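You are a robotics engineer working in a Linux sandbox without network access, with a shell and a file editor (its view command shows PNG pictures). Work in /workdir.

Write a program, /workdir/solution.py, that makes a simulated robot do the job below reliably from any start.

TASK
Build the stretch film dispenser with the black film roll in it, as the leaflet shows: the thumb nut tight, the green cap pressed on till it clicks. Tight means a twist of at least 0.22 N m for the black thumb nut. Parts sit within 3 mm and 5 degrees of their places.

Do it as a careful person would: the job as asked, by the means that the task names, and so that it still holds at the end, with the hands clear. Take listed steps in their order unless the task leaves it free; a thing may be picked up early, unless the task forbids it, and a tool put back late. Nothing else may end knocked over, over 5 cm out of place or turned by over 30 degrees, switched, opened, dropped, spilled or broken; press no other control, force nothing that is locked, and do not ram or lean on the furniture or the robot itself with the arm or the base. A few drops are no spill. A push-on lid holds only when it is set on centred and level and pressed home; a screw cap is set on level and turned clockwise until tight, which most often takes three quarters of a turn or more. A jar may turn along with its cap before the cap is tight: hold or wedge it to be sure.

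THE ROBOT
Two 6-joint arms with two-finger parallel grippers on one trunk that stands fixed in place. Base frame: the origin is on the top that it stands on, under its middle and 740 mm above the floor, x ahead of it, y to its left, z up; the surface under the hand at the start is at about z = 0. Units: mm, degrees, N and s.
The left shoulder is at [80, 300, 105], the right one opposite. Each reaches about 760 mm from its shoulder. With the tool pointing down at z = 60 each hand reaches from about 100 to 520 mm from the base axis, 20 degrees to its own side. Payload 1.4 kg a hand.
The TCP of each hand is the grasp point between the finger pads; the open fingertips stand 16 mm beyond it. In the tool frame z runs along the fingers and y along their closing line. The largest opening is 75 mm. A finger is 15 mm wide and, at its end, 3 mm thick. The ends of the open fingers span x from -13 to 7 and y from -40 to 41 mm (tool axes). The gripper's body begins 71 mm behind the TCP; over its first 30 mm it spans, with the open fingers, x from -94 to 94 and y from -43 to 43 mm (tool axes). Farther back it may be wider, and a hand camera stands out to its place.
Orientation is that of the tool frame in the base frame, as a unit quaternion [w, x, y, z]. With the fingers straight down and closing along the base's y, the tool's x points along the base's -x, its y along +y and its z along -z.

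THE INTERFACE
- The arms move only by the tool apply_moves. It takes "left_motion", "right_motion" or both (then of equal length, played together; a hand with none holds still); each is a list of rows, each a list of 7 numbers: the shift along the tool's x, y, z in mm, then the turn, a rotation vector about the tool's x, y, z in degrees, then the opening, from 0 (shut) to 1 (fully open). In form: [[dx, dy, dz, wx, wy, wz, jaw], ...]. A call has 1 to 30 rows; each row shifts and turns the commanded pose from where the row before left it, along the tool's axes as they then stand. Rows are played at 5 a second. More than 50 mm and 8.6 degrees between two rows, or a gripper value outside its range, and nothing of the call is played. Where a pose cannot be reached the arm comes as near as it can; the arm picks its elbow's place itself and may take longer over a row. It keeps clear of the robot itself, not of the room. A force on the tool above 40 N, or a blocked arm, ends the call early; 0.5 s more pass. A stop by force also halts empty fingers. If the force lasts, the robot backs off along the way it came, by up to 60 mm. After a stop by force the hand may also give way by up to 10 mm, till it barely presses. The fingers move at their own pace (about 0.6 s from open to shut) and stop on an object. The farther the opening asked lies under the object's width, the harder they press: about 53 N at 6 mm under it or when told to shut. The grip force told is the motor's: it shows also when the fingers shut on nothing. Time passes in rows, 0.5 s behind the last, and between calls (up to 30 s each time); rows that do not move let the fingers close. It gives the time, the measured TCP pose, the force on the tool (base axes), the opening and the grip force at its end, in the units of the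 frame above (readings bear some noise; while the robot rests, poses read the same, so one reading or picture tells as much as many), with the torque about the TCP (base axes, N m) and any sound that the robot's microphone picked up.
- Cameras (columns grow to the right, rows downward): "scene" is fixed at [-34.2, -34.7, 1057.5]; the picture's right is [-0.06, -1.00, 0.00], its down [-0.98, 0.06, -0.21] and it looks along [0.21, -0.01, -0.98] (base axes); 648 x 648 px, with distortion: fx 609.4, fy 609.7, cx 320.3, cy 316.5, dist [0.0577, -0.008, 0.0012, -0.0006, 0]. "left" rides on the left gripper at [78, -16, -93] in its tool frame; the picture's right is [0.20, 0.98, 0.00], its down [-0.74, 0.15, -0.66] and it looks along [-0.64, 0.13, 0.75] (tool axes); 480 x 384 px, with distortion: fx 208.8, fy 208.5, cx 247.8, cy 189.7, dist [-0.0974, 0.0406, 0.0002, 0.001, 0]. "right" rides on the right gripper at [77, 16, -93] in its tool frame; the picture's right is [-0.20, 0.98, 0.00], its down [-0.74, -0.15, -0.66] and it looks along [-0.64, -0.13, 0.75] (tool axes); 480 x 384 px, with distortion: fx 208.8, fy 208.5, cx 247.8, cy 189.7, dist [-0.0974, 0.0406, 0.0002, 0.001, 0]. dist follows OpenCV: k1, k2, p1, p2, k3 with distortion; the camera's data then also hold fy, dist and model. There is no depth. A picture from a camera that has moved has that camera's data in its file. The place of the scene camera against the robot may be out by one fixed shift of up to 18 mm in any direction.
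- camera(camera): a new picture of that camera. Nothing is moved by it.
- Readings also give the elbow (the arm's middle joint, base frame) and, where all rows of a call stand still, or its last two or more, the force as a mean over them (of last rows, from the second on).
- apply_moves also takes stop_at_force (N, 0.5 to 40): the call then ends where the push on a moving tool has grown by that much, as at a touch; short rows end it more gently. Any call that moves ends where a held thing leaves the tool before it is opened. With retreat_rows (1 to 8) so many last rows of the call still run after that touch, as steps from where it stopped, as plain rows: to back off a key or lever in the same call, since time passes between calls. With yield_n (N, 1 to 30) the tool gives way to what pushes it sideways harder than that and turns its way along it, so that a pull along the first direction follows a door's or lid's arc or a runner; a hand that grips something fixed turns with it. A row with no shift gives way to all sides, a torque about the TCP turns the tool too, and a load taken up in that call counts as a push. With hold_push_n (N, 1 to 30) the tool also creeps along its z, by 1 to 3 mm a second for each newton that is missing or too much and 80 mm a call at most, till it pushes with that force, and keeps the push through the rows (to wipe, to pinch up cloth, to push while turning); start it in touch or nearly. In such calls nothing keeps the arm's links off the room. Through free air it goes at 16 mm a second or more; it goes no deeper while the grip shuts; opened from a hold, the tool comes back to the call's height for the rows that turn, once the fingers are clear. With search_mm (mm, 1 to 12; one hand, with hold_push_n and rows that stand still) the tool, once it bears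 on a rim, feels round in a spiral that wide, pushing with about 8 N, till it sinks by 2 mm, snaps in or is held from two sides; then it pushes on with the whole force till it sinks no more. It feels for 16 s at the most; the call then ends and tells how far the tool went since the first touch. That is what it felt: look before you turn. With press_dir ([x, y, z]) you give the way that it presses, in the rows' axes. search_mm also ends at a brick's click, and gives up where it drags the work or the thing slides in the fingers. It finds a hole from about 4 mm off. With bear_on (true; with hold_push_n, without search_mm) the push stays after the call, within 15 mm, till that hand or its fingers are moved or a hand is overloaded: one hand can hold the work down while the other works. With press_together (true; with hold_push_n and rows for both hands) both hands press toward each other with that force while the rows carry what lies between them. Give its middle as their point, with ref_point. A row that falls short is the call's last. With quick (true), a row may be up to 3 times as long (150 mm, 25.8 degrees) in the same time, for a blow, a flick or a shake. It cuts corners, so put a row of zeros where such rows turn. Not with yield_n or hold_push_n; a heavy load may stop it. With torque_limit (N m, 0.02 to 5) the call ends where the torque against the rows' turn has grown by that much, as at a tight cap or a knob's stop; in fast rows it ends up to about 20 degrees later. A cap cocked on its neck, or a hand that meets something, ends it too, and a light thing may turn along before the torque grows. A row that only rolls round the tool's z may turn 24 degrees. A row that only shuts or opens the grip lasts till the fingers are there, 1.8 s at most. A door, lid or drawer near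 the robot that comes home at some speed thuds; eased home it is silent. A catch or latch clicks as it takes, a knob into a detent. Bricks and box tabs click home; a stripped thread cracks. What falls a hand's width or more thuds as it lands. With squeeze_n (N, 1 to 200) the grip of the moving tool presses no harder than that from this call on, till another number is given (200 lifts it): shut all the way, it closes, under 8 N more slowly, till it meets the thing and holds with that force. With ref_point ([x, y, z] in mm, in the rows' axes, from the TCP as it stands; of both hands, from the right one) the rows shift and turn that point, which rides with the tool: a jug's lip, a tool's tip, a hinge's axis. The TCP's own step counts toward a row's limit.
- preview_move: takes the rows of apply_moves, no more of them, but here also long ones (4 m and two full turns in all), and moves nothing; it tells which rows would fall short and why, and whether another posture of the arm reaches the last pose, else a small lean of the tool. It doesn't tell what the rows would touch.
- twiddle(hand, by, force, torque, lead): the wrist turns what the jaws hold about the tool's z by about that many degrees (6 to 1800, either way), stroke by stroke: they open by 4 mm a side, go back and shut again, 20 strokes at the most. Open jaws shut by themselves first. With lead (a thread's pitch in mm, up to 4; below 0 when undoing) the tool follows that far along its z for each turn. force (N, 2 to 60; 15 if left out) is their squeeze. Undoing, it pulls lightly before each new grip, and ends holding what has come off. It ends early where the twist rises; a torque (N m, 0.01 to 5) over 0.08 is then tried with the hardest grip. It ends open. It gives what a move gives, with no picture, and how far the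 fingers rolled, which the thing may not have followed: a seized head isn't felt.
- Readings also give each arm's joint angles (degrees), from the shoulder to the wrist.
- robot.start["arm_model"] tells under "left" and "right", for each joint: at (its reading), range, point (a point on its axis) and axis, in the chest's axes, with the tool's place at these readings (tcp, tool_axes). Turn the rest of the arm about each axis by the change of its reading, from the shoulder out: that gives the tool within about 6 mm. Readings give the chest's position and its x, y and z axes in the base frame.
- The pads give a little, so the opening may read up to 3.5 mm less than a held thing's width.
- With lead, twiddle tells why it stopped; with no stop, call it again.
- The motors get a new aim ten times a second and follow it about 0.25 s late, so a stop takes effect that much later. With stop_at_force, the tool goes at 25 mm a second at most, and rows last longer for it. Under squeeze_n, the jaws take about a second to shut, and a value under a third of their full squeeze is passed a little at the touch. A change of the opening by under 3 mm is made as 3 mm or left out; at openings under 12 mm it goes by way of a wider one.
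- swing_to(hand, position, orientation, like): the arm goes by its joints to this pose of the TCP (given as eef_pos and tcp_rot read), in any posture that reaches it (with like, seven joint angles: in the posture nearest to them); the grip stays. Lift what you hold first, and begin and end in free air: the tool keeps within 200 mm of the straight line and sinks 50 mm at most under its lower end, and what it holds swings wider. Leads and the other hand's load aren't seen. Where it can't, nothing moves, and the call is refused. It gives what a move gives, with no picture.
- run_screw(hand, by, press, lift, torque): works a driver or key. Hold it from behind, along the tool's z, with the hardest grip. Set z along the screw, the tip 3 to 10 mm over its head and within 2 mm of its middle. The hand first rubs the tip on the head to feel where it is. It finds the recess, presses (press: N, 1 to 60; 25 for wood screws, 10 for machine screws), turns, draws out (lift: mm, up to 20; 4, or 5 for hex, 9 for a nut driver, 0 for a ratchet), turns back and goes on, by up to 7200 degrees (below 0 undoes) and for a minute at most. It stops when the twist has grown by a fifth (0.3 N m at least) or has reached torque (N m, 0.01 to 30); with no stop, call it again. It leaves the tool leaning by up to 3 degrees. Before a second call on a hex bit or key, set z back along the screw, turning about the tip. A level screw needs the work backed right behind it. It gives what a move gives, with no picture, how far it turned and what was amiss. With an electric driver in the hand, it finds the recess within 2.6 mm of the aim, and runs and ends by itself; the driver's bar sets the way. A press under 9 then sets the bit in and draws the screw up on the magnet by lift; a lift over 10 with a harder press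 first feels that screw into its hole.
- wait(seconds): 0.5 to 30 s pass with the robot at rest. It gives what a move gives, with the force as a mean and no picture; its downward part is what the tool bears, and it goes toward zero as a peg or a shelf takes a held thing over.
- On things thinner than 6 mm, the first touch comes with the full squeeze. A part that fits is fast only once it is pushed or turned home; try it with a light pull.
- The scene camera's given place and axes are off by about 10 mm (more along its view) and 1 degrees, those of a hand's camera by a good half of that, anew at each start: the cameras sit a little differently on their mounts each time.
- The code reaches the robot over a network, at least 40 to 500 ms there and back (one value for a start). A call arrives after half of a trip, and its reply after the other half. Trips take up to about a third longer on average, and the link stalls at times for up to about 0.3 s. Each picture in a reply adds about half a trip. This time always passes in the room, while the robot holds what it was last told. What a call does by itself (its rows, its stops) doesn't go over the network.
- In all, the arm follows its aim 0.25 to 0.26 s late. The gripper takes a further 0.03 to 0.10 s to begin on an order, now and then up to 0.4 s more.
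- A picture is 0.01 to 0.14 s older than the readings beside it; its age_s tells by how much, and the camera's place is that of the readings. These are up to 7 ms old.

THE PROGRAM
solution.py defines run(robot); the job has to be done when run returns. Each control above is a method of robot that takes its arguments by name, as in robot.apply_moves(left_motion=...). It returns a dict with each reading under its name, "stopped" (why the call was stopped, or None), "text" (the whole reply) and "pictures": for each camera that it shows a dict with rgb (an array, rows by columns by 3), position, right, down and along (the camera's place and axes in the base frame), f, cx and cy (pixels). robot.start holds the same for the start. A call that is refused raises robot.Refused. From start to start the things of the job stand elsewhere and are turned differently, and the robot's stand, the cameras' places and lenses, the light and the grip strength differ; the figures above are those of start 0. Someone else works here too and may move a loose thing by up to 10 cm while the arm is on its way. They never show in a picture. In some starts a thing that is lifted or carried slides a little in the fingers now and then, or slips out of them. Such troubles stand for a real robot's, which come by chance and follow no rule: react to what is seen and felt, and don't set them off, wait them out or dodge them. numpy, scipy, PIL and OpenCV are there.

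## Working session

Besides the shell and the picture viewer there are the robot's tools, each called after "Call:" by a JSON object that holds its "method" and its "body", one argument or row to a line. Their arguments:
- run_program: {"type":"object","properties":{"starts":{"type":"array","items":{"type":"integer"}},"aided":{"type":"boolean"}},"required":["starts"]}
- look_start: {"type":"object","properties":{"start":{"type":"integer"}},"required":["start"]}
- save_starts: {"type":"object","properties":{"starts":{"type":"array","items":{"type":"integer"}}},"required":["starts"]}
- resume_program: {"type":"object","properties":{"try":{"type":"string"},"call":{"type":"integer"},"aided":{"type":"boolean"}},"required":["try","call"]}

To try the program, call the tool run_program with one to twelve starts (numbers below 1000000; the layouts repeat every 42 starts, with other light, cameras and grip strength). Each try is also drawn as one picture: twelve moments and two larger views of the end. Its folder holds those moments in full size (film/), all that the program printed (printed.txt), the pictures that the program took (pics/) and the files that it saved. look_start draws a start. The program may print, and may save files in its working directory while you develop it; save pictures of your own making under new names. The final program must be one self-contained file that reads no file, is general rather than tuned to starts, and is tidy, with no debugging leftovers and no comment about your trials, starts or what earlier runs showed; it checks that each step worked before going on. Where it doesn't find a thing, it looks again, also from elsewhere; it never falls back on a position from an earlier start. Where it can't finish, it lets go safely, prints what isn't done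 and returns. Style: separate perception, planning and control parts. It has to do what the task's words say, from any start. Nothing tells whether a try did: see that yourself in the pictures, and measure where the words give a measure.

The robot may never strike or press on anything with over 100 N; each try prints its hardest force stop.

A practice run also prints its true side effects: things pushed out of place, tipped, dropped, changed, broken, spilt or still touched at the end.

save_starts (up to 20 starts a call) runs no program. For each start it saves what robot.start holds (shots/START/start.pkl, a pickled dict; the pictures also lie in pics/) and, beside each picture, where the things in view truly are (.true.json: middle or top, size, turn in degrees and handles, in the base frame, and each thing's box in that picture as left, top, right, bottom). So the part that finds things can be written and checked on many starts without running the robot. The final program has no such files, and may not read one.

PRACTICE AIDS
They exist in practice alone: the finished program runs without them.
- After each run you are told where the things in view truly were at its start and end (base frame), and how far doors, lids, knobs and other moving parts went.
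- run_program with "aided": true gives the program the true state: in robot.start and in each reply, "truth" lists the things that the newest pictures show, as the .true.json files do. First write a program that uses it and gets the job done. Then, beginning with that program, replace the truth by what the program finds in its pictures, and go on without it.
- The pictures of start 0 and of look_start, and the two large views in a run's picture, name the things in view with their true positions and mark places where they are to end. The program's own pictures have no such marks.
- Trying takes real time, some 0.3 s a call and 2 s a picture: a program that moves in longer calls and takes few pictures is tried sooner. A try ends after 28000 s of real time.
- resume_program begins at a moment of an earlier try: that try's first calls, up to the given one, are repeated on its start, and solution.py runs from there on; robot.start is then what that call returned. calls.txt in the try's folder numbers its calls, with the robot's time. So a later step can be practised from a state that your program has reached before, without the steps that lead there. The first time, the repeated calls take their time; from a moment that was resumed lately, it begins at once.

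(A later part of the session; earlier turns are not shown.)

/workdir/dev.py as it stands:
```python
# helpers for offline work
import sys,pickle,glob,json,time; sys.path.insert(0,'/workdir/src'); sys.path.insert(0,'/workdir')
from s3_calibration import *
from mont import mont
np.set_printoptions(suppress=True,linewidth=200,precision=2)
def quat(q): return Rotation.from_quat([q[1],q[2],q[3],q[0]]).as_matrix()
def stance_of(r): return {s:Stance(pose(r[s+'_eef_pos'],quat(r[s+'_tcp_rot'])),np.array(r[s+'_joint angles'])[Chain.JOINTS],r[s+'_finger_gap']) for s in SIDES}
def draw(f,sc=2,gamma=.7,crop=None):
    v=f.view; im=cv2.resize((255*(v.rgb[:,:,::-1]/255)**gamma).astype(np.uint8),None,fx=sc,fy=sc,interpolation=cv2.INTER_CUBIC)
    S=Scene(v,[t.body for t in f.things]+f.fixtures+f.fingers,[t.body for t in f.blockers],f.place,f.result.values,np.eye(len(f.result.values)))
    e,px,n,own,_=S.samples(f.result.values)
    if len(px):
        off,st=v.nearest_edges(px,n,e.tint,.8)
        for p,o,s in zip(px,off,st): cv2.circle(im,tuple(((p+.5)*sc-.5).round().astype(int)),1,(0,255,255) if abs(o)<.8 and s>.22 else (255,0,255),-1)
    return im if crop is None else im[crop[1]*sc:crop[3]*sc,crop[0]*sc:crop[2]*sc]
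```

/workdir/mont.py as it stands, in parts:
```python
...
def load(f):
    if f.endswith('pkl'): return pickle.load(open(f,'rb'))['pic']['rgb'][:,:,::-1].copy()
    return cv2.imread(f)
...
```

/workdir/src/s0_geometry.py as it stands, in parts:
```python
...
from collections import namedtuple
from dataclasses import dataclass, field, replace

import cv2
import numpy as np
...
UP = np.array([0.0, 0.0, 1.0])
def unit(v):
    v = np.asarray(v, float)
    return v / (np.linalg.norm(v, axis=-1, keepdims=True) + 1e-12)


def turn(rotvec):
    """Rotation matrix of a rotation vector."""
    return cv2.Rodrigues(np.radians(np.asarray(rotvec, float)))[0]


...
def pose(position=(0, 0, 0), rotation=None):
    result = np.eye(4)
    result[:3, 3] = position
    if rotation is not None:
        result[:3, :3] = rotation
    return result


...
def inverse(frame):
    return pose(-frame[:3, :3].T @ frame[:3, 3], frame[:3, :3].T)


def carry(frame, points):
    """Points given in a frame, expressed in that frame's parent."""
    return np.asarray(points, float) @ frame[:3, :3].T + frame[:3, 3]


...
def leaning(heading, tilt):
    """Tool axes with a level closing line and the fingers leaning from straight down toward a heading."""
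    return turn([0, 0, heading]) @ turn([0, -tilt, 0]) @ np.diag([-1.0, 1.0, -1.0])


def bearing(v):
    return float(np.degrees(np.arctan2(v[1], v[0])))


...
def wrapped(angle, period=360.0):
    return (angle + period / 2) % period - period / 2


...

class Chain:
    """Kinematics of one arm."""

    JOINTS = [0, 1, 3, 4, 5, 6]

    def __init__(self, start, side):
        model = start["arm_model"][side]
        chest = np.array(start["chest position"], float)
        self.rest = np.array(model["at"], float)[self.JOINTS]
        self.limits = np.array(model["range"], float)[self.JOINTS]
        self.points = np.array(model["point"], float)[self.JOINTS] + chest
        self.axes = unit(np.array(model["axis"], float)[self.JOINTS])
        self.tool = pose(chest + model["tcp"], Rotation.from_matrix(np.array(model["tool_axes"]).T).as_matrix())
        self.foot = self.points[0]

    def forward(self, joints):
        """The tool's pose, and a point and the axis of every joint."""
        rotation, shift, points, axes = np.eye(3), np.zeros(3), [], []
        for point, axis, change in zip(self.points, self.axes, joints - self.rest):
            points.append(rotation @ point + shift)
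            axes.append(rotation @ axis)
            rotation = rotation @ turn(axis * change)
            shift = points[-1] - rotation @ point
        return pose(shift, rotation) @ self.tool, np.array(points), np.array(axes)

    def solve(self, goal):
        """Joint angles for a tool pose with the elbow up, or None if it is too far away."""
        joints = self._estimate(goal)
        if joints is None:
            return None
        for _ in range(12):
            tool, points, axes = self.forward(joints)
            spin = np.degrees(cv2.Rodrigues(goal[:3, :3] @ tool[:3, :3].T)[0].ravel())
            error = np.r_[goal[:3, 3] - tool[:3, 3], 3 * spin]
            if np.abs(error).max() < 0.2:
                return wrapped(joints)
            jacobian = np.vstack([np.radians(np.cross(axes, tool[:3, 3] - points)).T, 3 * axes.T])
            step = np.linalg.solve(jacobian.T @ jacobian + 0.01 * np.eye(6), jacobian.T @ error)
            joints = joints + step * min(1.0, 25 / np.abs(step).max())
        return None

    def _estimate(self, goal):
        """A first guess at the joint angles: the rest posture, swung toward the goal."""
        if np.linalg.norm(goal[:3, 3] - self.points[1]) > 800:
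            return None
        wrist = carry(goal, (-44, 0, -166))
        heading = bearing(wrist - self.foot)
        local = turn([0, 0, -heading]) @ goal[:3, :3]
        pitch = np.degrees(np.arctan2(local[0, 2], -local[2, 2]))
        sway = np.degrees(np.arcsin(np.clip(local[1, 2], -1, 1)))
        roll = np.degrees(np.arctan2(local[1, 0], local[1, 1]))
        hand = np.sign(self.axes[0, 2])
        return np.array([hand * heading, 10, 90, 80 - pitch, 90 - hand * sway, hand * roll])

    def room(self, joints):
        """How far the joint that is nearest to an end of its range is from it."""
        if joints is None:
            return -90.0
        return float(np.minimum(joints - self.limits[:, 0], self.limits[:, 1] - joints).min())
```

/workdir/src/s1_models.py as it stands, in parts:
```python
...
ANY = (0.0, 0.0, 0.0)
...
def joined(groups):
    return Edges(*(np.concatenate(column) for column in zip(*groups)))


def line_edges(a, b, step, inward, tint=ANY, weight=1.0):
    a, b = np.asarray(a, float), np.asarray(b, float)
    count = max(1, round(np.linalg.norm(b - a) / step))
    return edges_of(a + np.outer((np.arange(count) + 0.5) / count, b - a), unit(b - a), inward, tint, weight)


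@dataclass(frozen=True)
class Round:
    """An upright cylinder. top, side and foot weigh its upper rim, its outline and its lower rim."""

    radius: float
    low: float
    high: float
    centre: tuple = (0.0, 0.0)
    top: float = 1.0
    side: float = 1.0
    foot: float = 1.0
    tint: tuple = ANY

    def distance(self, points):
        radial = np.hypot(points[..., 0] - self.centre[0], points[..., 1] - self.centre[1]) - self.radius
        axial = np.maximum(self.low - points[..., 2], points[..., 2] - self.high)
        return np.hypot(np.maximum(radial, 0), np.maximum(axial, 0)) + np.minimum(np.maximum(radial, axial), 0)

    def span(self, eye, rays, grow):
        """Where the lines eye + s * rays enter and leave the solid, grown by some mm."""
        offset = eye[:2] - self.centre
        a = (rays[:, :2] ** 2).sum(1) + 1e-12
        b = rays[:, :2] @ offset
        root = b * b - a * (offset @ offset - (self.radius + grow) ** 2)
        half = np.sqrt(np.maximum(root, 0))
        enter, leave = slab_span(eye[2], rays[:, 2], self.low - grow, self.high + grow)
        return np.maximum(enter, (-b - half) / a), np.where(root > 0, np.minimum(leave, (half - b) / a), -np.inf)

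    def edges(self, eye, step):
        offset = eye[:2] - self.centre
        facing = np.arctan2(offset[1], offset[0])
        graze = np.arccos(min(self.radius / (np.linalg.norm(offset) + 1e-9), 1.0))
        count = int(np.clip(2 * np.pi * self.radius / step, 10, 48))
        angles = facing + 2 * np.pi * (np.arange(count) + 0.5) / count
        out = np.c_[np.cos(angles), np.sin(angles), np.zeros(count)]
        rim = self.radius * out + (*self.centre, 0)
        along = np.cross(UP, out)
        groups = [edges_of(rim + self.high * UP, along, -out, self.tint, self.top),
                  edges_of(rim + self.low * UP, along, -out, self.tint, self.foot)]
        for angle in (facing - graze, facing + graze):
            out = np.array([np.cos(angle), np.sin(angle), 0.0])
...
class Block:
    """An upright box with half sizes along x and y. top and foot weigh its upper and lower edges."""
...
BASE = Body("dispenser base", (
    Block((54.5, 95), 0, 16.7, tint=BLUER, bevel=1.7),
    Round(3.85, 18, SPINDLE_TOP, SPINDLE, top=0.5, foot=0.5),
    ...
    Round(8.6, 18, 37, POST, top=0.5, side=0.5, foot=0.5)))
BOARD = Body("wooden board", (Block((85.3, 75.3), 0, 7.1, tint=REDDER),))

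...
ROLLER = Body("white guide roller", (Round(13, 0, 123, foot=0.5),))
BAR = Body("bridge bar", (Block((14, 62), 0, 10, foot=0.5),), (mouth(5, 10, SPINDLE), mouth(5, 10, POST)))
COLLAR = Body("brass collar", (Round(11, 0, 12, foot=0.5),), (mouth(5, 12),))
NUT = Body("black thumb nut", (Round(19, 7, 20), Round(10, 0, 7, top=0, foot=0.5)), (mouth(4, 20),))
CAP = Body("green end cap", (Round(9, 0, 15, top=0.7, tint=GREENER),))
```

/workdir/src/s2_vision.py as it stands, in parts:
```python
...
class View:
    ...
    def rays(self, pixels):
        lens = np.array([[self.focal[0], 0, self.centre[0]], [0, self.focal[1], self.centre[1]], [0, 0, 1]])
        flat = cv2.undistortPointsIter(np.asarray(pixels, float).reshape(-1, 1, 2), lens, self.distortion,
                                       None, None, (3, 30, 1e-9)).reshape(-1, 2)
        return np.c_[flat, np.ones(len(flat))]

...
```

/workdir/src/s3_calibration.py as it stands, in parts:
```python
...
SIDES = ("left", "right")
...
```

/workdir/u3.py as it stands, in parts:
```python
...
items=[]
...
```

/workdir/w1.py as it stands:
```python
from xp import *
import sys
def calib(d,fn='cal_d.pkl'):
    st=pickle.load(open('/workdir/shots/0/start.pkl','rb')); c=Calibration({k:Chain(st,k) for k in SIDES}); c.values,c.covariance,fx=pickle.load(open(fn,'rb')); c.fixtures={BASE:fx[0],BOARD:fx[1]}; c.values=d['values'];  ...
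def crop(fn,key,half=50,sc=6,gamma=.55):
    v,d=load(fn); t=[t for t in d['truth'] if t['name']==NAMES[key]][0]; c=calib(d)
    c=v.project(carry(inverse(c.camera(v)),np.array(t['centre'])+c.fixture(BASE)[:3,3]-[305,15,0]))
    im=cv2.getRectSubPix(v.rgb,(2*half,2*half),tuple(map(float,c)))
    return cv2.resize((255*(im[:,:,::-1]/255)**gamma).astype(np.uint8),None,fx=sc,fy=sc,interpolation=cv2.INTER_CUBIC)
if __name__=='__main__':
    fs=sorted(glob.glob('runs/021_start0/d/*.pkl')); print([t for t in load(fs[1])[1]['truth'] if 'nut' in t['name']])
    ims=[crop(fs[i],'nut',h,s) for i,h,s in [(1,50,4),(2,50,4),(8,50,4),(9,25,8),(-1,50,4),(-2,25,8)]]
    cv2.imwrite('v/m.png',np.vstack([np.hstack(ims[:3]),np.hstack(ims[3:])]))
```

```bash
cd /workdir; cat bundle.py u3.py; cat mont.py; for d in runs/0*/d; do echo $d $(ls $d | wc -l); done; python3 - <<'E'
import pickle
s=pickle.load(open('/workdir/shots/0/start.pkl','rb'))
for k,v in s['arm_model']['left'].items(): print(k,v)
print(s['arm_model'].keys())
E
```

```text
from xp import *
from scipy.spatial import cKDTree
import s3_calibration as s3
def bundle(makers,g0,sig,items,C,rounds=6,spread0=2.5,freeze=False):
    """makers: {name: make(g)->Body}; items: dict(view, things=[Placed], blockers, fixtures=[names], fingers)"""
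    keys=[k for k in g0 if sig.get(k,1.5)>0]; g=dict(g0); nC=len(C.values); n=nC+len(keys)
    P0=np.concatenate(list(C.PRIOR.values())); loc=[None]*len(items); frames={b.name:f for b,f in C.fixtures.items()}; fits=[None]*len(items)
    for it in range(rounds):
        spread=max(.8,spread0*.7**it); B={k:m(g) for k,m in makers.items()}; B2={k:{q:m({**g,k:g[k]+.01}) for q,m in makers.items()} for k in keys}
        C.fixtures={B.get(k,{BASE.name:BASE,BOARD.name:BOARD}[k]):f for k,f in frames.items()}; FX={b.name:b for b in C.fixtures}
        pr=np.r_[P0*(1e-3 if freeze else 1),[sig.get(k,1.5) for k in keys]]; A=np.diag(pr**-2.); b=np.r_[-C.values*(not freeze),[g0[k]-g[k] for k in keys]]/pr**2; keep=[]; res=[]
        for i,I in enumerate(items):
            v=I['view']; th=[replace(t,body=B.get(t.body.name,t.body)) for t in I.get('things',[])]
            f=PictureFit(C,v,th,I.get('blockers',[]),[FX[k] for k in I.get('fixtures',[])],I.get('fingers',False)); C.cover_fingers(v); fits[i]=f
            dl=np.concatenate([C.TREMOR,C.SEAT_TREMOR]+[np.array(t.doubt)[fr] for t,fr in zip(th,f.free)]); nk=len(f.known)
            if loc[i] is None:
                loc[i]=np.zeros(len(dl))
                if th:
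                    cov=C.covariance; C.covariance=np.eye(nC)*1e-6; f.solve(True); C.covariance=cov; loc[i]=f.result.values[nk:]
            x=np.r_[C.values[f.known],loc[i]]; bodies=[t.body for t in th]+f.fixtures+f.fingers
            S=Scene(v,bodies,[t.body for t in f.blockers],f.place,x,np.eye(len(x))); e,px,nr,own,sl=S.samples(x); f.result=Fit(x,np.eye(len(x)),0,0,0)
            if len(px)<5: keep.append(None); continue
            off,st=v.nearest_edges(px,nr,e.tint,spread); w=e.weight*np.minimum(st/.45,1)**2/(1+(off/(.7*spread))**2)/.55**2; res.append(np.abs(off[w>.5])); FR=f.place(x)
            J=np.zeros((len(px),n)); K=(sl*nr[:,:,None]).sum(1); J[:,f.known]=K[:,:nk]; L=K[:,nk:]
            for bi,body in enumerate(bodies):
                m=own==bi
                if getattr(body,'name',None) not in makers or not m.any(): continue
                eye=inverse(FR[bi])[:3,3]; step=5*np.linalg.norm(eye)/v.focal[0]
                for j,k in enumerate(keys):
                    b2=B2[k][body.name]
                    if b2==body: continue
                    P=np.concatenate([s.edges(eye,step).points for s in b2.solids+b2.marks]); d,q=cKDTree(P).query(e.points[m]+0)
                    d2,q2=cKDTree(np.concatenate([s.edges(eye,step).points[s.edges(eye,step).weight>0] for s in b2.solids+b2.marks])).query(e.points[m])
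                    P=np.concatenate([s.edges(eye,step).points[s.edges(eye,step).weight>0] for s in b2.solids+b2.marks])
                    J[m,nC+j]=np.where(d2<.05,((v.project(carry(FR[bi],P[q2]))-px[m])*nr[m]).sum(1)*100,0)
            H=L.T@(L*w[:,None])+np.diag(dl**-2.); h=L.T@(w*off)-loc[i]/dl**2; X_=J.T@(L*w[:,None]); Hi=np.linalg.inv(H)
            A+=J.T@(J*w[:,None])-X_@Hi@X_.T; b+=J.T@(w*off)-X_@Hi@h; keep.append((Hi,h,X_))
        d=np.linalg.solve(A,b); C.values=C.values+d[:nC]; g.update({k:g[k]+dd for k,dd in zip(keys,d[nC:])})
        for i,kp in enumerate(keep):
            if kp: loc[i]=loc[i]+kp[0]@(kp[1]-kp[2].T@d)
    sd=np.sqrt(np.diag(np.linalg.inv(A)))[nC:]
    print({k:f'{g[k]:.2f}±{s:.2f}' for k,s in zip(keys,sd)},'res %.3f'%np.median(np.concatenate(res)),'tremor',np.std([l[:6] for l in loc],0))
    return g,fits
from bundle import *
st=pickle.load(open('shots/0/start.pkl','rb')); C=Calibration({s:Chain(st,s) for s in SIDES}); C.values,C.covariance,fx=pickle.load(open('cal_boot.pkl','rb')); C.fixtures={BASE:fx[0],BOARD:fx[1]}; S0=stance_of(st)
items=[]
for fn in sorted(glob.glob('runs/005_start0/d/*_b*.pkl')):
    d=pickle.load(open(fn,'rb')); items.append(dict(view=View(d['side'],d['pic'],{**S0,d['side']:Stance(pose(d['p'],d['R']),d['q'],d['gap'])}),fixtures=[BASE.name,BOARD.name],fingers=True))
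for fn in sorted(glob.glob('runs/008_start0/d/*_[lr]_*.pkl')):
    if any(k in fn for k in('cal','cap','bar','nut')): items.append(dict(view=load(fn)[0],fixtures=[BASE.name,BOARD.name],fingers=True))
mk={BASE.name:lambda g:Body(BASE.name,(Block((g['hx'],g['hy']),0,g['h'],tint=BLUER,bevel=g['bev']),Round(g['r'],g['h'],g['z1'],(0,g['y1']),top=.5,foot=.5),Round(g['r2'],g['zs'],g['z2'],(g['x2'],g['y2']),top=.5,foot=0),Round(g['rs'],g['h'],g['zs'],(g['x2'],g['y2']),top=.5,side=.5,foot=.5))),
 BOARD.name:lambda g:Body(BOARD.name,(Block((g['bx'],g['by']),0,g['bz'],tint=REDDER),))}
g0=dict(hx=55,hy=95,h=18,r=4,r2=4,z1=196,y1=43,y2=-43,x2=0,zs=37,z2=180,rs=9,bx=85,by=75,bz=8,bev=2)
g,F=bundle(mk,g0,dict(h=1,bz=1,y1=0,z1=0),items,C,8,4)
for n in C.index: print(n,C.values[C.index[n]])
mont([draw(F[i],3,.7)[:800,150:1300] for i in (3,9,21,25,len(F)-1,len(F)-5)],['']*6,3,.55,'v/m.png')
import sys,pickle,glob,numpy as np,cv2
def load(f):
    if f.endswith('pkl'): return pickle.load(open(f,'rb'))['pic']['rgb'][:,:,::-1].copy()
    return cv2.imread(f)
def mont(ims,names,cols,scale,out,gamma=1):
    T=[]
    for im,n in zip(ims,names):
        if gamma!=1: im=(255*(im/255.)**gamma).astype(np.uint8)
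        im=cv2.resize(im,None,fx=scale,fy=scale,interpolation=cv2.INTER_CUBIC if scale>1 else cv2.INTER_AREA)
        cv2.putText(im,n,(4,14),0,.5,(0,255,255),1); T.append(im)
    h=max(t.shape[0] for t in T); w=max(t.shape[1] for t in T); rows=(len(T)+cols-1)//cols
    W=np.zeros((rows*h,cols*w,3),np.uint8)
    for i,t in enumerate(T): W[i//cols*h:i//cols*h+t.shape[0],i%cols*w:i%cols*w+t.shape[1]]=t
    cv2.imwrite(out,W)
if __name__=='__main__':
    cols=int(sys.argv[1]); scale=float(sys.argv[2]); fs=sys.argv[3:]
    mont([load(f) for f in fs],[f.split('/')[-1][:-4] for f in fs],cols,scale,'v/m.png',.8)
runs/005_start0/d 82
runs/006_start0/d 16
runs/007_start0/d 8
runs/008_start0/d 27
runs/009_start0/d 30
runs/010_start0/d 22
runs/011_start0/d 38
runs/012_start0/d 0
runs/013_start0/d 58
runs/014_start0/d 13
runs/015_start0/d 30
runs/016_start0/d 36
runs/017_start0/d 24
runs/018_start0/d 26
runs/019_start0/d 0
runs/020_start0/d 13
runs/021_start0/d 22
runs/022_start0/d 36
runs/023_start0/d 12
runs/024_start0/d 26
runs/025_start0/d 3
runs/026_start0/d 18
runs/027_start0/d 23
runs/028_start0/d 19
runs/029_start0/d 2
at [0.4, 25.34, 0.0, 73.6, 81.86, 89.86, 0.42]
range [[-148.0, 173.0], [-88.0, 118.0], [0.0, 0.0], [2.0, 175.0], [-88.0, 88.0], [2.0, 178.0], [-118.0, 118.0]]
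point [[60.0, 300.0, -40.9], [80.0, 299.8, 0.0], [80.0, 299.8, 0.0], [193.0, 299.0, 238.6], [444.3, 297.3, 259.9], [482.8, 297.0, 185.3], [442.8, 297.2, 150.6]]
axis [[0.0, 0.0, -1.0], [0.007, 1.0, 0.0], [0.0, 0.0, 0.0], [0.007, 1.0, 0.0], [0.007, 1.0, 0.0], [0.9999, -0.007, -0.0138], [0.0139, 0.0024, 0.9999]]
slides [False, False, False, False, False, False, False]
tcp [397.0, 296.9, 20.2]
tool_axes [[-0.9999, -0.0003, 0.0139], [-0.0004, 1.0, -0.0024], [-0.0139, -0.0024, -0.9999]]
dict_keys(['left', 'right'])
```

```bash
cd /workdir; ls runs/026_start0/d runs/020_start0/d | tr '\n' ' '; python3 - <<'E'
from w1 import *
a=sorted(glob.glob('runs/026_start0/d/*.pkl')); b=sorted(glob.glob('runs/020_start0/d/*.pkl')); c=sorted(glob.glob('runs/027_start0/d/*.pkl'))
ims=[crop(a[4],'cap',33,6),crop(a[6],'cap',33,6),crop(a[10],'cap',33,6),crop(a[11],'cap',33,6),crop(b[2],'collar',33,6),crop(b[4],'collar',33,6),crop(b[5],'collar',33,6),crop(c[3],'cap',33,6)]
cv2.imwrite('v/m.png',np.vstack([np.hstack(ims[:4]),np.hstack(ims[4:])]))
E
```

```text
runs/020_start0/d: 000_s_tr.pkl 001_r_collar_look.pkl 002_r_collar_look.pkl 003_r_collar_at.pkl 004_r_collar_h.pkl 005_l_collar_h.pkl 006_r_collar_h.pkl 007_l_collar_h.pkl 008_l_tr.pkl 009_r_collar_down.pkl 010_l_collar_down.pkl 011_r_collar_away.pkl 012_s_tr.pkl  runs/026_start0/d: 000_l_nut_away.pkl 001_s_tr.pkl 002_s_tr.pkl 003_l_cap_look.pkl 004_l_cap_look.pkl 005_l_cap_at.pkl 006_l_cap_h.pkl 007_r_cap_h.pkl 008_l_cap_h.pkl 009_r_cap_h.pkl 010_l_cap_h.pkl 011_r_cap_h.pkl 012_r_tr.pkl 013_r_tr.pkl 014_r_tr.pkl 015_r_tr.pkl 016_r_tr.pkl 017_r_tr.pkl 
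```

View /workdir/v/m.png

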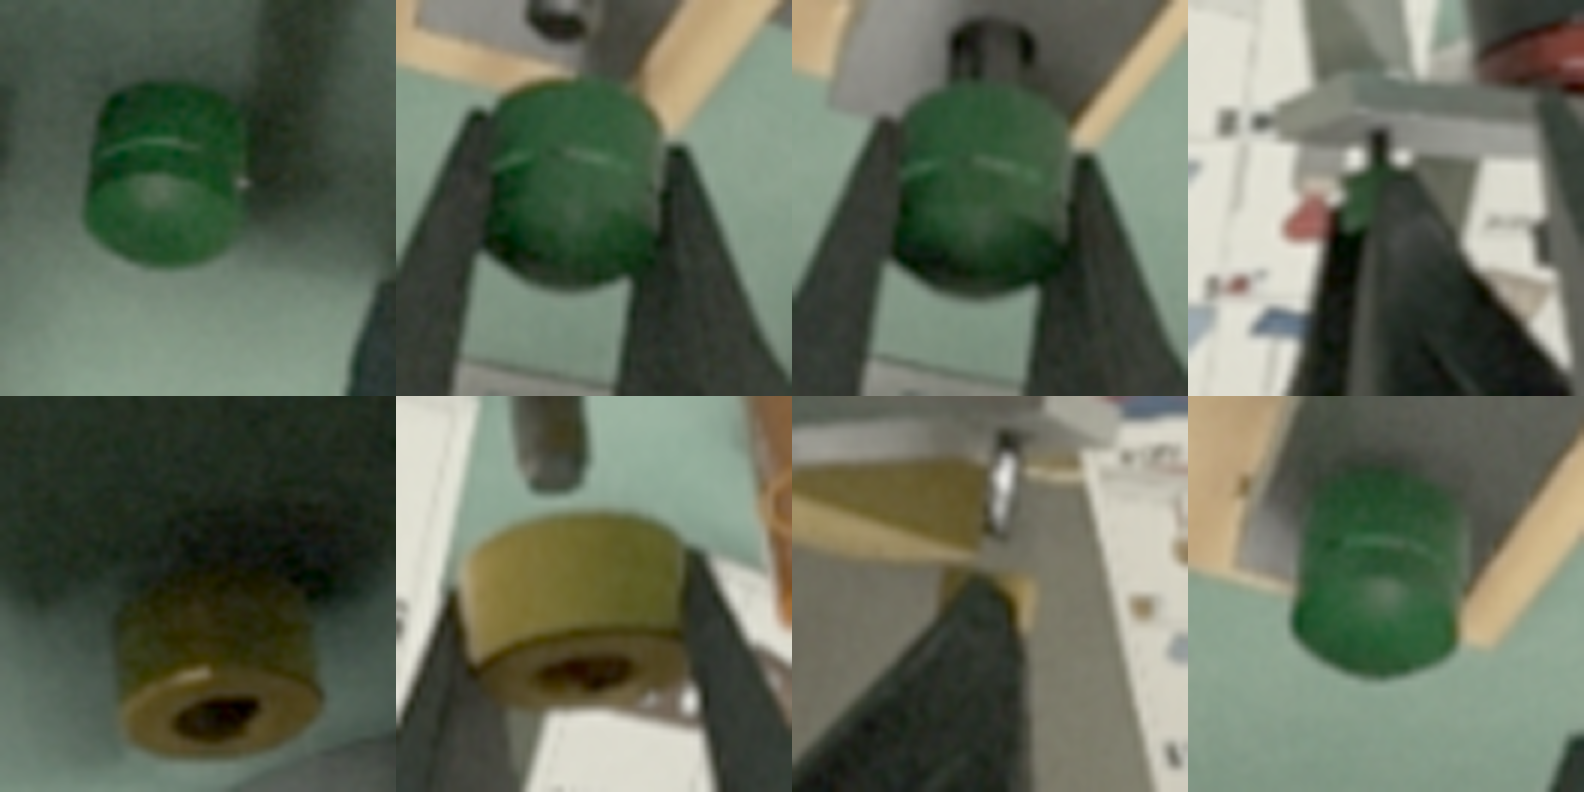

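```bash
cd /workdir; cp -r src src_old; python3 - <<'E'
s=open('src/s0_geometry.py').read()
i=s.index('class Chain:')
s=s[:i]+'''class Chain:
    """Kinematics of one arm: a swing, three parallel pitch joints, and two wrist joints whose axes meet."""

    JOINTS = [0, 1, 3, 4, 5, 6]

    def __init__(self, start, side):
        model = start["arm_model"][side]
        chest = np.array(start["chest position"], float)
        self.rest = np.array(model["at"], float)[self.JOINTS]
        self.limits = np.array(model["range"], float)[self.JOINTS]
        self.points = np.array(model["point"], float)[self.JOINTS] + chest
        self.axes = unit(np.array(model["axis"], float)[self.JOINTS])
        self.points[4] += self.axes[4] * ((self.points[5] - self.points[4]) @ self.axes[4])
        self.tool = pose(chest + model["tcp"], Rotation.from_matrix(np.array(model["tool_axes"]).T).as_matrix())
        self.wrist = carry(inverse(self.tool), self.points[4])
        self.foot = self.points[0] * (1, 1, 0)
        plane = (self.points - self.foot) @ turn([0, 0, bearing(self.points[4] - self.foot)])
        self.shoulder = plane[1, [0, 2]]
        self.lengths = np.linalg.norm(np.diff(plane[1:5, [0, 2]], axis=0), axis=1)
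        self.signs = np.sign([self.axes[0, 2], 1, 1, 1, self.axes[4, 0], -self.axes[5, 2]])
        self.zero = self.rest - self.signs * self.bends(self.tool)

    def forward(self, joints):
        """The tool's pose, and a point and the axis of every joint."""
        rotation, shift, points, axes = np.eye(3), np.zeros(3), [], []
        for point, axis, change in zip(self.points, self.axes, joints - self.rest):
            points.append(rotation @ point + shift)
            axes.append(rotation @ axis)
            rotation = rotation @ turn(axis * change)
            shift = points[-1] - rotation @ point
        return pose(shift, rotation) @ self.tool, np.array(points), np.array(axes)

    def bends(self, goal):
        """The angles between the links for a tool pose, with the elbow up."""
        wrist = carry(goal, self.wrist) - self.foot
        swing = bearing(wrist)
        local = turn([0, 0, -swing]) @ goal[:3, :3]
        hand = np.arctan2(local[0, 2], local[2, 2]) % (2 * np.pi)
        upper, fore, drop = self.lengths
        reach = (np.hypot(*wrist[:2]), wrist[2]) - self.shoulder - drop * np.array([np.sin(hand), np.cos(hand)])
        elbow = np.arccos(np.clip((reach @ reach - upper ** 2 - fore ** 2) / (2 * upper * fore), -1, 1))
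        lift = np.arctan2(*reach) - np.arctan2(fore * np.sin(elbow), upper + fore * np.cos(elbow))
        across = np.array([-np.cos(hand), 0, np.sin(hand)]) @ local
        return np.r_[swing, np.degrees([lift, elbow, hand - lift - elbow, np.arcsin(local[1, 2]),
                                        np.arctan2(-across[1], -across[0])])]

    def solve(self, goal):
        return wrapped(self.zero + self.signs * self.bends(goal))

    def room(self, joints):
        """How far the joint that is nearest to an end of its range, or the elbow to being straight, is from it."""
        elbow = joints[2] - self.zero[2]
        return float(min((joints - self.limits[:, 0]).min(), (self.limits[:, 1] - joints).min(), elbow - 20))
'''
open('src/s0_geometry.py','w').write(s)
E
cat > w2.py <<'E'
from dev import *
for n in (0,5):
  st=pickle.load(open(f'shots/{n}/start.pkl','rb'))
  for s in SIDES:
    c=Chain(st,s); print(s,c.signs,c.zero,c.lengths,c.wrist,c.shoulder,c.axes[[0,4,5]].round(1).tolist()); rng=np.random.default_rng(0); E=[]
    for i in range(300):
        q=np.array([rng.uniform(-90,90),rng.uniform(-20,70),rng.uniform(30,140),rng.uniform(-30,88),rng.uniform(30,150),rng.uniform(-110,110)])
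        T=c.forward(q)[0]
        if np.hypot(*(c.forward(q)[1][4]-c.foot)[:2])<60 or abs(wrapped(bearing(c.forward(q)[1][4]-c.foot)-c.signs[0]*q[0]))>20: continue
        E.append(np.abs(c.solve(T)-q))
    print(np.median(E,0),np.max(E,0))
t=time.time(); [c.solve(T) for i in range(1000)]; print(time.time()-t)
t=time.time(); [c.forward(q) for i in range(1000)]; print(time.time()-t)
E
python3 w2.py
```

```text
left [-1.  1.  1.  1.  1. -1.] [ -0.01  -0.01  13.79 -13.78  90.     0.85] [264.01 252.21  74.06] [ -43.98   -0.04 -166.27] [ 20.  104.9] [[0.0, 0.0, -1.0], [1.0, -0.0, -0.0], [0.0, 0.0, 1.0]]
[  0.     0.     0.     0.     0.   109.12] [  0.03   0.02   0.05   0.04   0.02 220.71]
right [ 1.  1.  1.  1. -1.  1.] [  0.01  -0.01  13.77 -13.76  90.     0.81] [264.08 252.23  74.08] [ -44.01   -0.06 -166.26] [ 20.  104.9] [[0.0, 0.0, 1.0], [-1.0, -0.0, 0.0], [-0.0, 0.0, -1.0]]
[  0.     0.01   0.01   0.01   0.   109.14] [  0.03   0.07   0.14   0.07   0.02 220.68]
left [-1.  1.  1.  1.  1. -1.] [  0.01   0.    13.77 -13.76  89.99   0.91] [264.   252.27  74.  ] [ -43.99    0.03 -166.31] [ 20. 105.] [[0.0, 0.0, -1.0], [1.0, -0.0, -0.0], [0.0, 0.0, 1.0]]
[  0.01   0.01   0.02   0.01   0.   109.04] [  0.05   0.08   0.16   0.1    0.03 220.78]
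right [ 1.  1.  1.  1. -1.  1.] [ -0.01   0.01  13.75 -13.76  89.99  -0.75] [264.06 252.22  74.05] [ -43.97    0.06 -166.29] [ 20. 105.] [[0.0, 0.0, 1.0], [-1.0, -0.0, 0.0], [-0.0, 0.0, -1.0]]
[  0.     0.01   0.01   0.01   0.   109.89] [  0.02   0.05   0.12   0.07   0.01 219.11]
0.08070182800292969
0.1486661434173584
```

```bash
cd /workdir; sed -i 's/np.arctan2(-across\[1\], -across\[0\])/np.arctan2(across[1], -across[0])/' src/s0_geometry.py; python3 w2.py | grep -v "^left\|^right"; cat > w3.py <<'E'
from dev import *
def beads(*knots):
    out=[]
    for a,b in zip(knots,knots[1:]):
        a,b=np.array(a,float),np.array(b,float); n=int(np.ceil(np.linalg.norm(b[:3]-a[:3])/max(4,(a[3]+b[3])/2)))
        out.append(np.linspace(a,b,n+1))
    return np.concatenate(out)
def hand(gap,sgn):
    near=[(5,1.5,14.5,1.5),(3,3.7,-10,3.7),(-3,10,-38,9.5),(-8,17,-60,15)]; far=[(-4,1.5,14.5,1.5),(-25,4,-10,3.7),(-50,10,-40,8),(-70,14,-58,11)]
    f=np.concatenate([beads(*near),beads(*far),beads(*((np.array(near)+far)/2))])+(0,gap/2,0,0)
    w=gap/2+25
    parts=dict(fingers=np.concatenate([f,f*(1,-1,1,1)]),slides=np.concatenate([beads((x,-w,-71,12),(x,w,-71,12)) for x in (-6,-32,-58,-84)]),motor=beads((-44,0,-100,33),(-44,0,-166,36)),cam=beads((-16,0,-122,14),(70,14*sgn,-115,14),(87,16*sgn,-103,24)))
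    return parts
B=pickle.load(open('bound.pkl','rb'))
rows=[]
for gap,gs,k,t in B:
    H=hand(gap,1); 
    if k is not None and 'body' not in t: print(t[:150]); continue
    if k is not None and k<3: continue
    g=gs[k] if k is not None else gs[-1]
    d={n:(np.hypot(*carry(g,p[:,:3])[:,:2].T)-p[:,3]) for n,p in H.items()}
    n=min(d,key=lambda n:d[n].min()); i=d[n].argmin(); P=carry(g,H[n][i,:3])
    rows.append((k is not None,n,d[n].min(),P[2],bearing(P),gap,*[d[m].min() for m in H]))
for r in sorted(rows,key=lambda r:(r[0],r[1],r[3]))[::2]: print(r[0],r[1],np.round(r[2:],0))
E
python3 w3.py
```

```text
[0. 0. 0. 0. 0. 0.] [0.03 0.02 0.05 0.04 0.02 0.04]
[0.   0.01 0.01 0.01 0.   0.01] [0.03 0.07 0.14 0.07 0.02 0.05]
[0.01 0.01 0.02 0.01 0.   0.01] [0.05 0.08 0.16 0.1  0.03 0.07]
[0.   0.01 0.01 0.01 0.   0.  ] [0.02 0.05 0.12 0.07 0.01 0.03]
0.07336640357971191
0.13744020462036133
False cam [ 11. 183. -70.  75.  31.  22.  16.  11.]
False cam [  7. 244. -37.  75.  37.  26.  20.   7.]
False fingers [-10. 194.  56.  75. -10.  -9.  19.  42.]
False fingers [ -6. 205.  37.  75.  -6.  -4.  25.  61.]
False motor [ 10. 247.   9.  46.  22.  19.  10.  12.]
False slides [ 16. 138. -43.  75.  49.  16.  44.  99.]
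False slides [ 23. 147.  77.  46.  24.  23.  35.  24.]
False slides [ 22. 179. -38.  46.  40.  22.  50. 105.]
False slides [ 33. 182. -80.  75.  36.  33.  68. 120.]
False slides [  -9.  198. -144.   46.   -7.   -9.   13.   38.]
False slides [  3. 206.  45.  46.   8.   3.  30.  40.]
False slides [ -2. 211. -39.  46.   9.  -2.  23.  48.]
False slides [ -6. 212. -44.  75.  -5.  -6.  22.  50.]
False slides [ -3. 212.   3.  46.   8.  -3.  24.  56.]
False slides [ -7. 220.  99.  75.  -3.  -7.  21.  58.]
False slides [ -5. 224. -89.  75.  -3.  -5.  29.  71.]
False slides [  -8.  235. -147.   46.   -2.   -8.   32.   79.]
True cam [ 39.  27. -37.  75. 114. 107.  68.  39.]
True cam [ 21.  62. -67.  46.  76.  71.  52.  21.]
True cam [ 23.  83. -59.  46.  99.  94.  86.  23.]
True cam [  5. 114. -52.  75.  73.  72.  84.   5.]
True cam [ 27. 126. -76.  75.  43.  42.  53.  27.]
True cam [ -5. 136.  52.  46. 102.  92.  23.  -5.]
True cam [ -13.  224. -101.   75.   84.   73.   59.  -13.]
True fingers [ 48.  10. -41.  46.  48.  50.  83. 135.]
True motor [ 27. 185.   4.  75.  34.  30.  27.  39.]
True motor [ 32. 190.  -8.  75.  36.  33.  32.  33.]
True slides [ 36.  70. -20.  75.  41.  36.  77. 101.]
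True slides [30. 75. -4. 46. 37. 30. 54. 76.]
True slides [32. 79.  2. 46. 38. 32. 57. 80.]
True slides [19. 83. -9. 75. 26. 19. 60. 83.]
True slides [29. 86. -7. 46. 34. 29. 52. 76.]
True slides [26. 90. -7. 75. 30. 26. 62. 86.]
True slides [ 25.  95. -19.  46.  34.  25.  49.  76.]
True slides [31. 97.  9. 46. 36. 31. 57. 83.]
True slides [ 25. 104.  26.  75.  34.  25.  67.  96.]
True slides [ 32. 106.  29.  75.  34.  32.  49.  41.]
True slides [ 19. 107.  34.  46.  25.  19.  47.  63.]
True slides [ 25. 107. -13.  46.  32.  25.  53.  85.]
True slides [ 23. 108.  19.  75.  32.  23.  65.  96.]
True slides [ 20. 109.  15.  75.  29.  20.  57.  83.]
True slides [ 25. 110.  13.  75.  32.  25.  66.  97.]
True slides [ 22. 111. -63.  75.  33.  22.  59. 108.]
True slides [ 29. 117. -45.  46.  39.  29.  67. 118.]
True slides [ 20. 119. -59.  75.  32.  20.  75. 121.]
True slides [ 16. 121. -37.  75.  27.  16.  70. 117.]
True slides [ 18. 122.  24.  75.  26.  18.  60.  91.]
True slides [ 15. 124. -29.  75.  28.  15.  74. 119.]
True slides [ 22. 124. -24.  75.  30.  22.  75. 123.]
True slides [ 21. 125.  27.  46.  30.  21.  51.  87.]
True slides [ 35. 126. -45.  46.  38.  35.  68. 122.]
True slides [ 68. 126. -68.  46.  70.  68. 101. 154.]
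True slides [ 40. 127. -49.  46.  42.  40.  71. 125.]
True slides [ 11. 132.  73.  46.  23.  11.  51.  92.]
True slides [  3. 140.  49.  46.  11.   3.  19.  41.]
True slides [ 68. 141. -29.  75.  80.  68. 125. 165.]
True slides [ 22. 142.  34.  75.  34.  22.  73. 110.]
True slides [  7. 145. -11.  46.   9.   7.  26.  51.]
True slides [ -1. 151.  43.  46.   9.  -1.  21.  47.]
True slides [  8. 153.  22.  46.  12.   8.  32.  58.]
True slides [ -0. 175. -32.  75.  11.  -0.  39.  89.]
True slides [ -1. 181.  51.  46.   9.  -1.  38.  83.]
True slides [ -1. 221. -78.  75.  23.  -1.  28.  77.]
```

```bash
cd /workdir; cat > w4.py <<'E'
from xp import *
def matcol(rgb):
    r,g,b=np.moveaxis(rgb+8,-1,0); a=np.log(r/g); c=np.log(b/g)
    m=(a<-.08)&(c<.0)&(g>45); 
    for i in range(3):
        ma,mc=np.median(a[m]),np.median(c[m]); m=(np.hypot(a-ma,c-mc)<.09)&(g>45)
    return np.array([ma,mc,np.log(np.percentile(g[m],70))]),m.mean()
F={}; M=[]
for n in range(40):
    st=pickle.load(open(f'shots/{n}/start.pkl','rb'))
    for cam in ('scene','left','right'):
        rgb=cv2.GaussianBlur(st['pictures'][cam]['rgb'].astype(np.float32),(0,0),.8); m,share=matcol(rgb); M.append((*m,share))
        r,g,b=np.moveaxis(rgb+8,-1,0); f=np.dstack([np.log(r/g),np.log(b/g),np.log(g)])-m
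        for t in json.load(open(f'shots/{n}/pics/000_{cam}.true.json'))['things']:
            if 'box' not in t or cam!='scene': continue
            l,tp,rr,bt=t['box']; cx,cy=(l+rr)/2,(tp+bt)/2; w=min(rr-l,bt-tp)*.27
            for a in range(0,360,60):
                x,y=int(cx+w*np.cos(np.radians(a))),int(cy+w*np.sin(np.radians(a)))
                if 0<=x<f.shape[1] and 0<=y<f.shape[0]: F.setdefault(t['name'],[]).append(f[y,x])
M=np.array(M); print('mat',M.mean(0),M.std(0),M.min(0),M.max(0))
im=np.full((900,1500,3),255,np.uint8); rng=np.random.default_rng(1)
for k,v in F.items():
    v=np.array(v); print(k,len(v),np.percentile(v,[15,50,85],axis=0).T.round(2).tolist())
E
python3 w4.py; python3 mont.py 4 .6 shots/{1,7,12,21,26,33,37,38}/pics/000_scene.png
```

```text
mat [-0.24 -0.16  4.69  0.37] [0.04 0.03 0.13 0.05] [-0.35 -0.26  4.34  0.18] [-0.12 -0.09  5.04  0.51]
cork brake disc 240 [[0.5, 0.52, 0.53], [-0.26, -0.25, -0.24], [0.04, 0.1, 0.15]]
yellow core plug 240 [[0.42, 0.45, 0.47], [-1.53, -1.1, -0.73], [-0.11, 0.19, 0.5]]
black film roll 240 [[-0.02, 0.16, 0.51], [-0.42, 0.0, 0.08], [-1.41, -1.18, -0.55]]
red core plug 240 [[0.86, 1.17, 1.29], [0.02, 0.05, 0.1], [-0.67, -0.51, -0.18]]
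white guide roller 216 [[0.2, 0.24, 0.28], [-0.03, 0.01, 0.04], [-0.43, -0.12, 0.03]]
bridge bar 240 [[0.23, 0.24, 0.43], [-0.17, 0.12, 0.14], [-0.2, 0.47, 0.77]]
brass collar 240 [[0.33, 0.42, 0.46], [-0.84, -0.57, -0.47], [-0.72, -0.11, 0.5]]
black thumb nut 234 [[0.21, 0.22, 0.23], [0.12, 0.14, 0.15], [-0.79, -0.51, -0.31]]
green end cap 222 [[-0.58, -0.52, -0.41], [-0.44, -0.4, -0.34], [-0.48, 0.17, 0.27]]
amber shade 675 [[0.26, 0.6, 0.74], [-0.69, -0.37, -0.0], [-1.06, -0.87, -0.62]]
silver knob 397 [[0.1, 0.22, 0.24], [0.06, 0.13, 0.15], [-0.19, 0.6, 0.82]]
brass sleeve 89 [[0.2, 0.25, 0.33], [-0.93, -0.74, -0.24], [-0.81, -0.6, -0.43]]
dispenser base 78 [[-0.15, -0.02, 0.03], [0.0, 0.41, 0.5], [-0.4, -0.06, 0.07]]
table lamp base 43 [[0.22, 0.33, 0.48], [-0.08, -0.01, 0.11], [-0.73, -0.25, -0.0]]
blue plug 12 [[-0.3, -0.21, -0.15], [0.58, 0.69, 0.71], [-0.87, -0.14, -0.09]]
```

View /workdir/v/m.png

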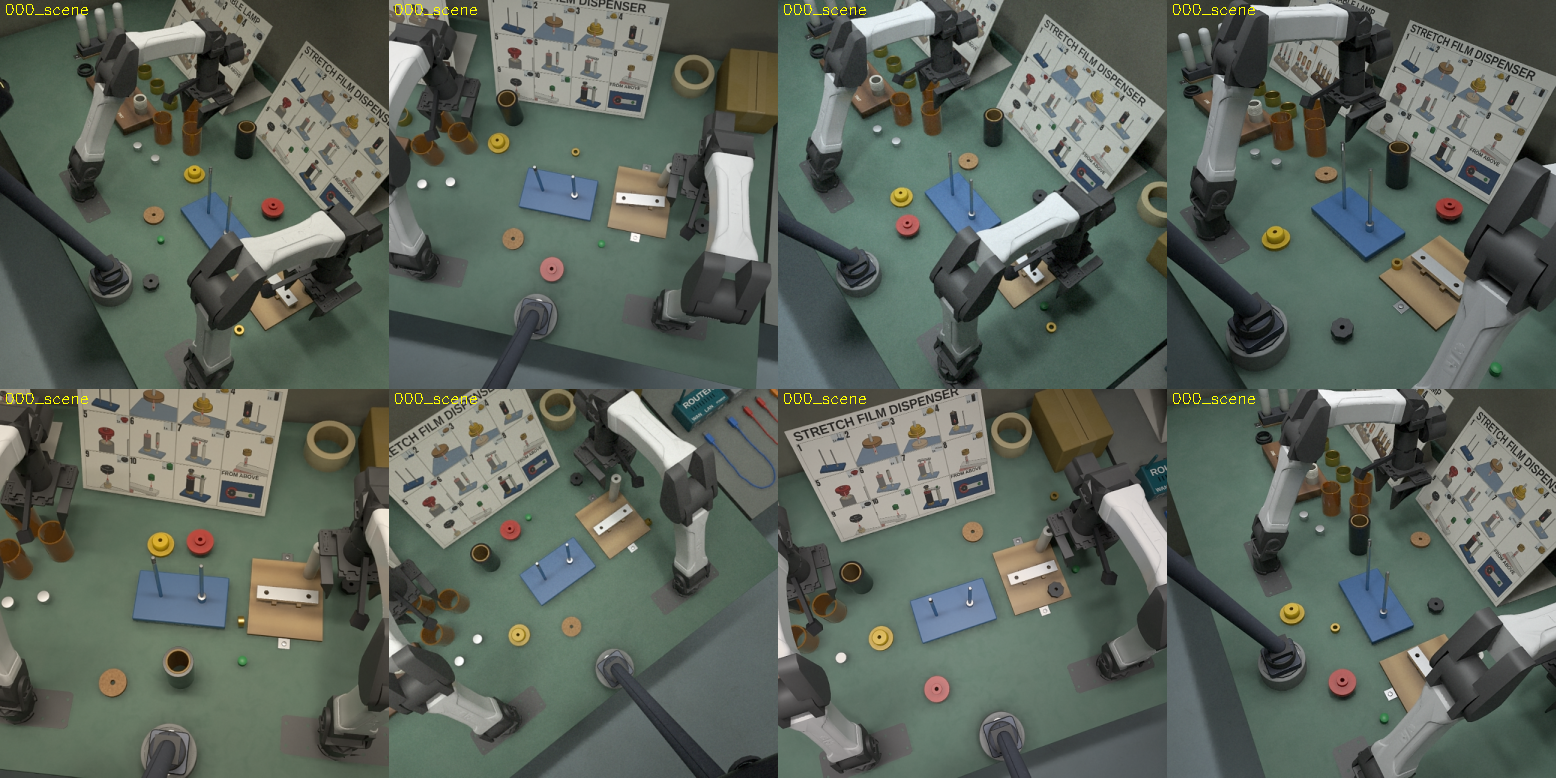

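```bash
cd /workdir; python3 - <<'E'
s=open('src/s1_models.py').read()
i=s.index('@dataclass(frozen=True)\nclass Block:'); j=s.index('@dataclass(frozen=True)\nclass Body:')
s=s[:i]+'''@dataclass(frozen=True)
class Prism:
    """An upright prism over a convex outline, whose corners run counterclockwise. Weights as for Round."""

    outline: tuple
    low: float
    high: float
    top: float = 1.0
    side: float = 0.0
    foot: float = 0.0
    tint: tuple = ANY
    bevel: float = 0.0

    @cached_property
    def corners(self):
        return np.c_[self.outline, np.zeros(len(self.outline))]

    @cached_property
    def walls(self):
        """The outward normals of the walls, each of which starts at a corner, and their distances from the axis."""
        normals = np.cross(unit(np.roll(self.corners, -1, axis=0) - self.corners), UP)
        return normals, (normals * self.corners).sum(1)

    def hull(self):
        return np.concatenate([self.corners + self.low * UP, self.corners + self.high * UP])

    def distance(self, points):
        normals, offsets = self.walls
        return upright_distance((points @ normals.T - offsets).max(-1), points[..., 2], self.low, self.high)

    def span(self, eye, rays, grow):
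        grow -= self.bevel
        spans = [slab_span(eye @ normal, rays @ normal, -1e6, offset + grow) for normal, offset in zip(*self.walls)]
        spans.append(slab_span(eye[2], rays[:, 2], self.low - grow, self.high + grow))
        return np.max([s[0] for s in spans], axis=0), np.min([s[1] for s in spans], axis=0)

    def edges(self, eye, step):
        normals, offsets = self.walls
        behind, above, groups = offsets - normals @ eye, eye[2] - self.high, []
        for k, (a, b, inward) in enumerate(zip(self.corners, np.roll(self.corners, -1, axis=0), -normals)):
            facing = unit(behind[k] * UP - above * inward if behind[k] > 0 < above else UP - inward)
            upper = self.high * UP + self.bevel * (inward - UP + facing)
            for shift, weight in ((upper, self.top), (self.low * UP, self.foot)):
                groups.append(line_edges(a + shift, b + shift, step, inward, self.tint, weight))
            if behind[k] * behind[k - 1] < 0:
                groups.append(line_edges(a + self.low * UP, a + self.high * UP, step, -unit(a), self.tint, self.side))
        return joined(groups)


def rectangle(x, y):
    return (x, y), (-x, y), (-x, -y), (x, -y)


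def polygon(radius, count):
    return tuple((radius * np.cos(angle), radius * np.sin(angle)) for angle in 2 * np.pi * np.arange(count) / count)


def upright_distance(aside, height, low, high):
    """Signed distance from an upright solid, for points that lie so far outside its walls at these heights."""
    axial = np.maximum(low - height, height - high)
    return np.hypot(np.maximum(aside, 0), np.maximum(axial, 0)) + np.minimum(np.maximum(aside, axial), 0)


def slab_span(start, slope, low, high):
    slope = np.where(np.abs(slope) < 1e-9, 1e-9, slope)
    first, second = (low - start) / slope, (high - start) / slope
    return np.minimum(first, second), np.maximum(first, second)


'''+s[j:]
s=s.replace('''        axial = np.maximum(self.low - points[..., 2], points[..., 2] - self.high)
        return np.hypot(np.maximum(radial, 0), np.maximum(axial, 0)) + np.minimum(np.maximum(radial, axial), 0)
''','''        return upright_distance(radial, points[..., 2], self.low, self.high)
''')
s=s.replace('''    def distance(self, points):
        radial =''','''    def hull(self):
        rim = np.add(polygon(self.radius, 16), self.centre)
        return np.concatenate([np.c_[rim, np.full(len(rim), height)] for height in (self.low, self.high)])

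    def distance(self, points):
        radial =''')
s=s.replace("Block((54.5, 95), 0, 16.7,","Prism(rectangle(54.5, 95), 0, 16.7,").replace("Block((85.3, 75.3), 0, 7.1,","Prism(rectangle(85.3, 75.3), 0, 7.1,").replace("Block((14, 62), 0, 10,","Prism(rectangle(14, 62), 0, 10,")
s=s.replace("Round(19, 7, 20), Round(10","Prism(polygon(20, 8), 7, 20, side=1, foot=1), Round(10")
open('src/s1_models.py','w').write(s)
s=open('src/s0_geometry.py').read()
s=s.replace("from dataclasses import dataclass, field, replace\n","from dataclasses import dataclass, field, replace\nfrom functools import cached_property\n")
open('src/s0_geometry.py','w').write(s)
E
cat > w5.py <<'E'
from dev import *
st=pickle.load(open(f'shots/0/start.pkl','rb')); c=Chain(st,'left')
for z in (215,240,260,280,300):
    row=[]
    for r in (120,150,180,210,250,290,330,380,430):
        for t in range(-20,80):
            if c.room(c.solve(pose(c.foot+[r,0,z],leaning(0,t))))>2: break
        row.append(t)
    print(z,row)
for z in (10,30,60,100):
    row=[]
    for r in (120,150,180,210,250,290,330,380,430,480,530,580,630):
        ok=[t for t in range(-60,90) if c.room(c.solve(pose(c.foot+[r,0,z],leaning(0,t))))>2]
        row.append((min(ok),max(ok)) if ok else None)
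    print(z,row)
E
python3 w5.py
```

```text
215 [25, 19, 15, 13, 12, 12, 14, 17, 22]
240 [32, 26, 22, 20, 18, 18, 19, 22, 26]
260 [37, 31, 27, 24, 22, 22, 23, 25, 30]
280 [42, 36, 32, 29, 27, 26, 27, 29, 34]
300 [46, 41, 37, 34, 31, 30, 31, 33, 39]
10 [(-60, 42), (-58, 49), (-51, 49), (-44, 51), (-37, 56), (-30, 62), (-23, 73), (-15, 79), (-7, 82), (5, 86), (17, 89), (28, 89), (40, 89)]
30 [(-60, 44), (-52, 50), (-46, 57), (-40, 56), (-33, 60), (-27, 65), (-21, 75), (-13, 82), (-5, 84), (7, 88), (18, 89), (30, 89), (41, 89)]
60 [(-48, 47), (-42, 53), (-37, 60), (-32, 65), (-27, 66), (-21, 71), (-16, 78), (-9, 86), (-1, 88), (9, 89), (21, 89), (32, 89), (43, 89)]
100 [(-26, 53), (-25, 58), (-23, 65), (-21, 73), (-17, 76), (-13, 79), (-9, 85), (-3, 89), (4, 89), (14, 89), (25, 89), (36, 89), (46, 89)]
```

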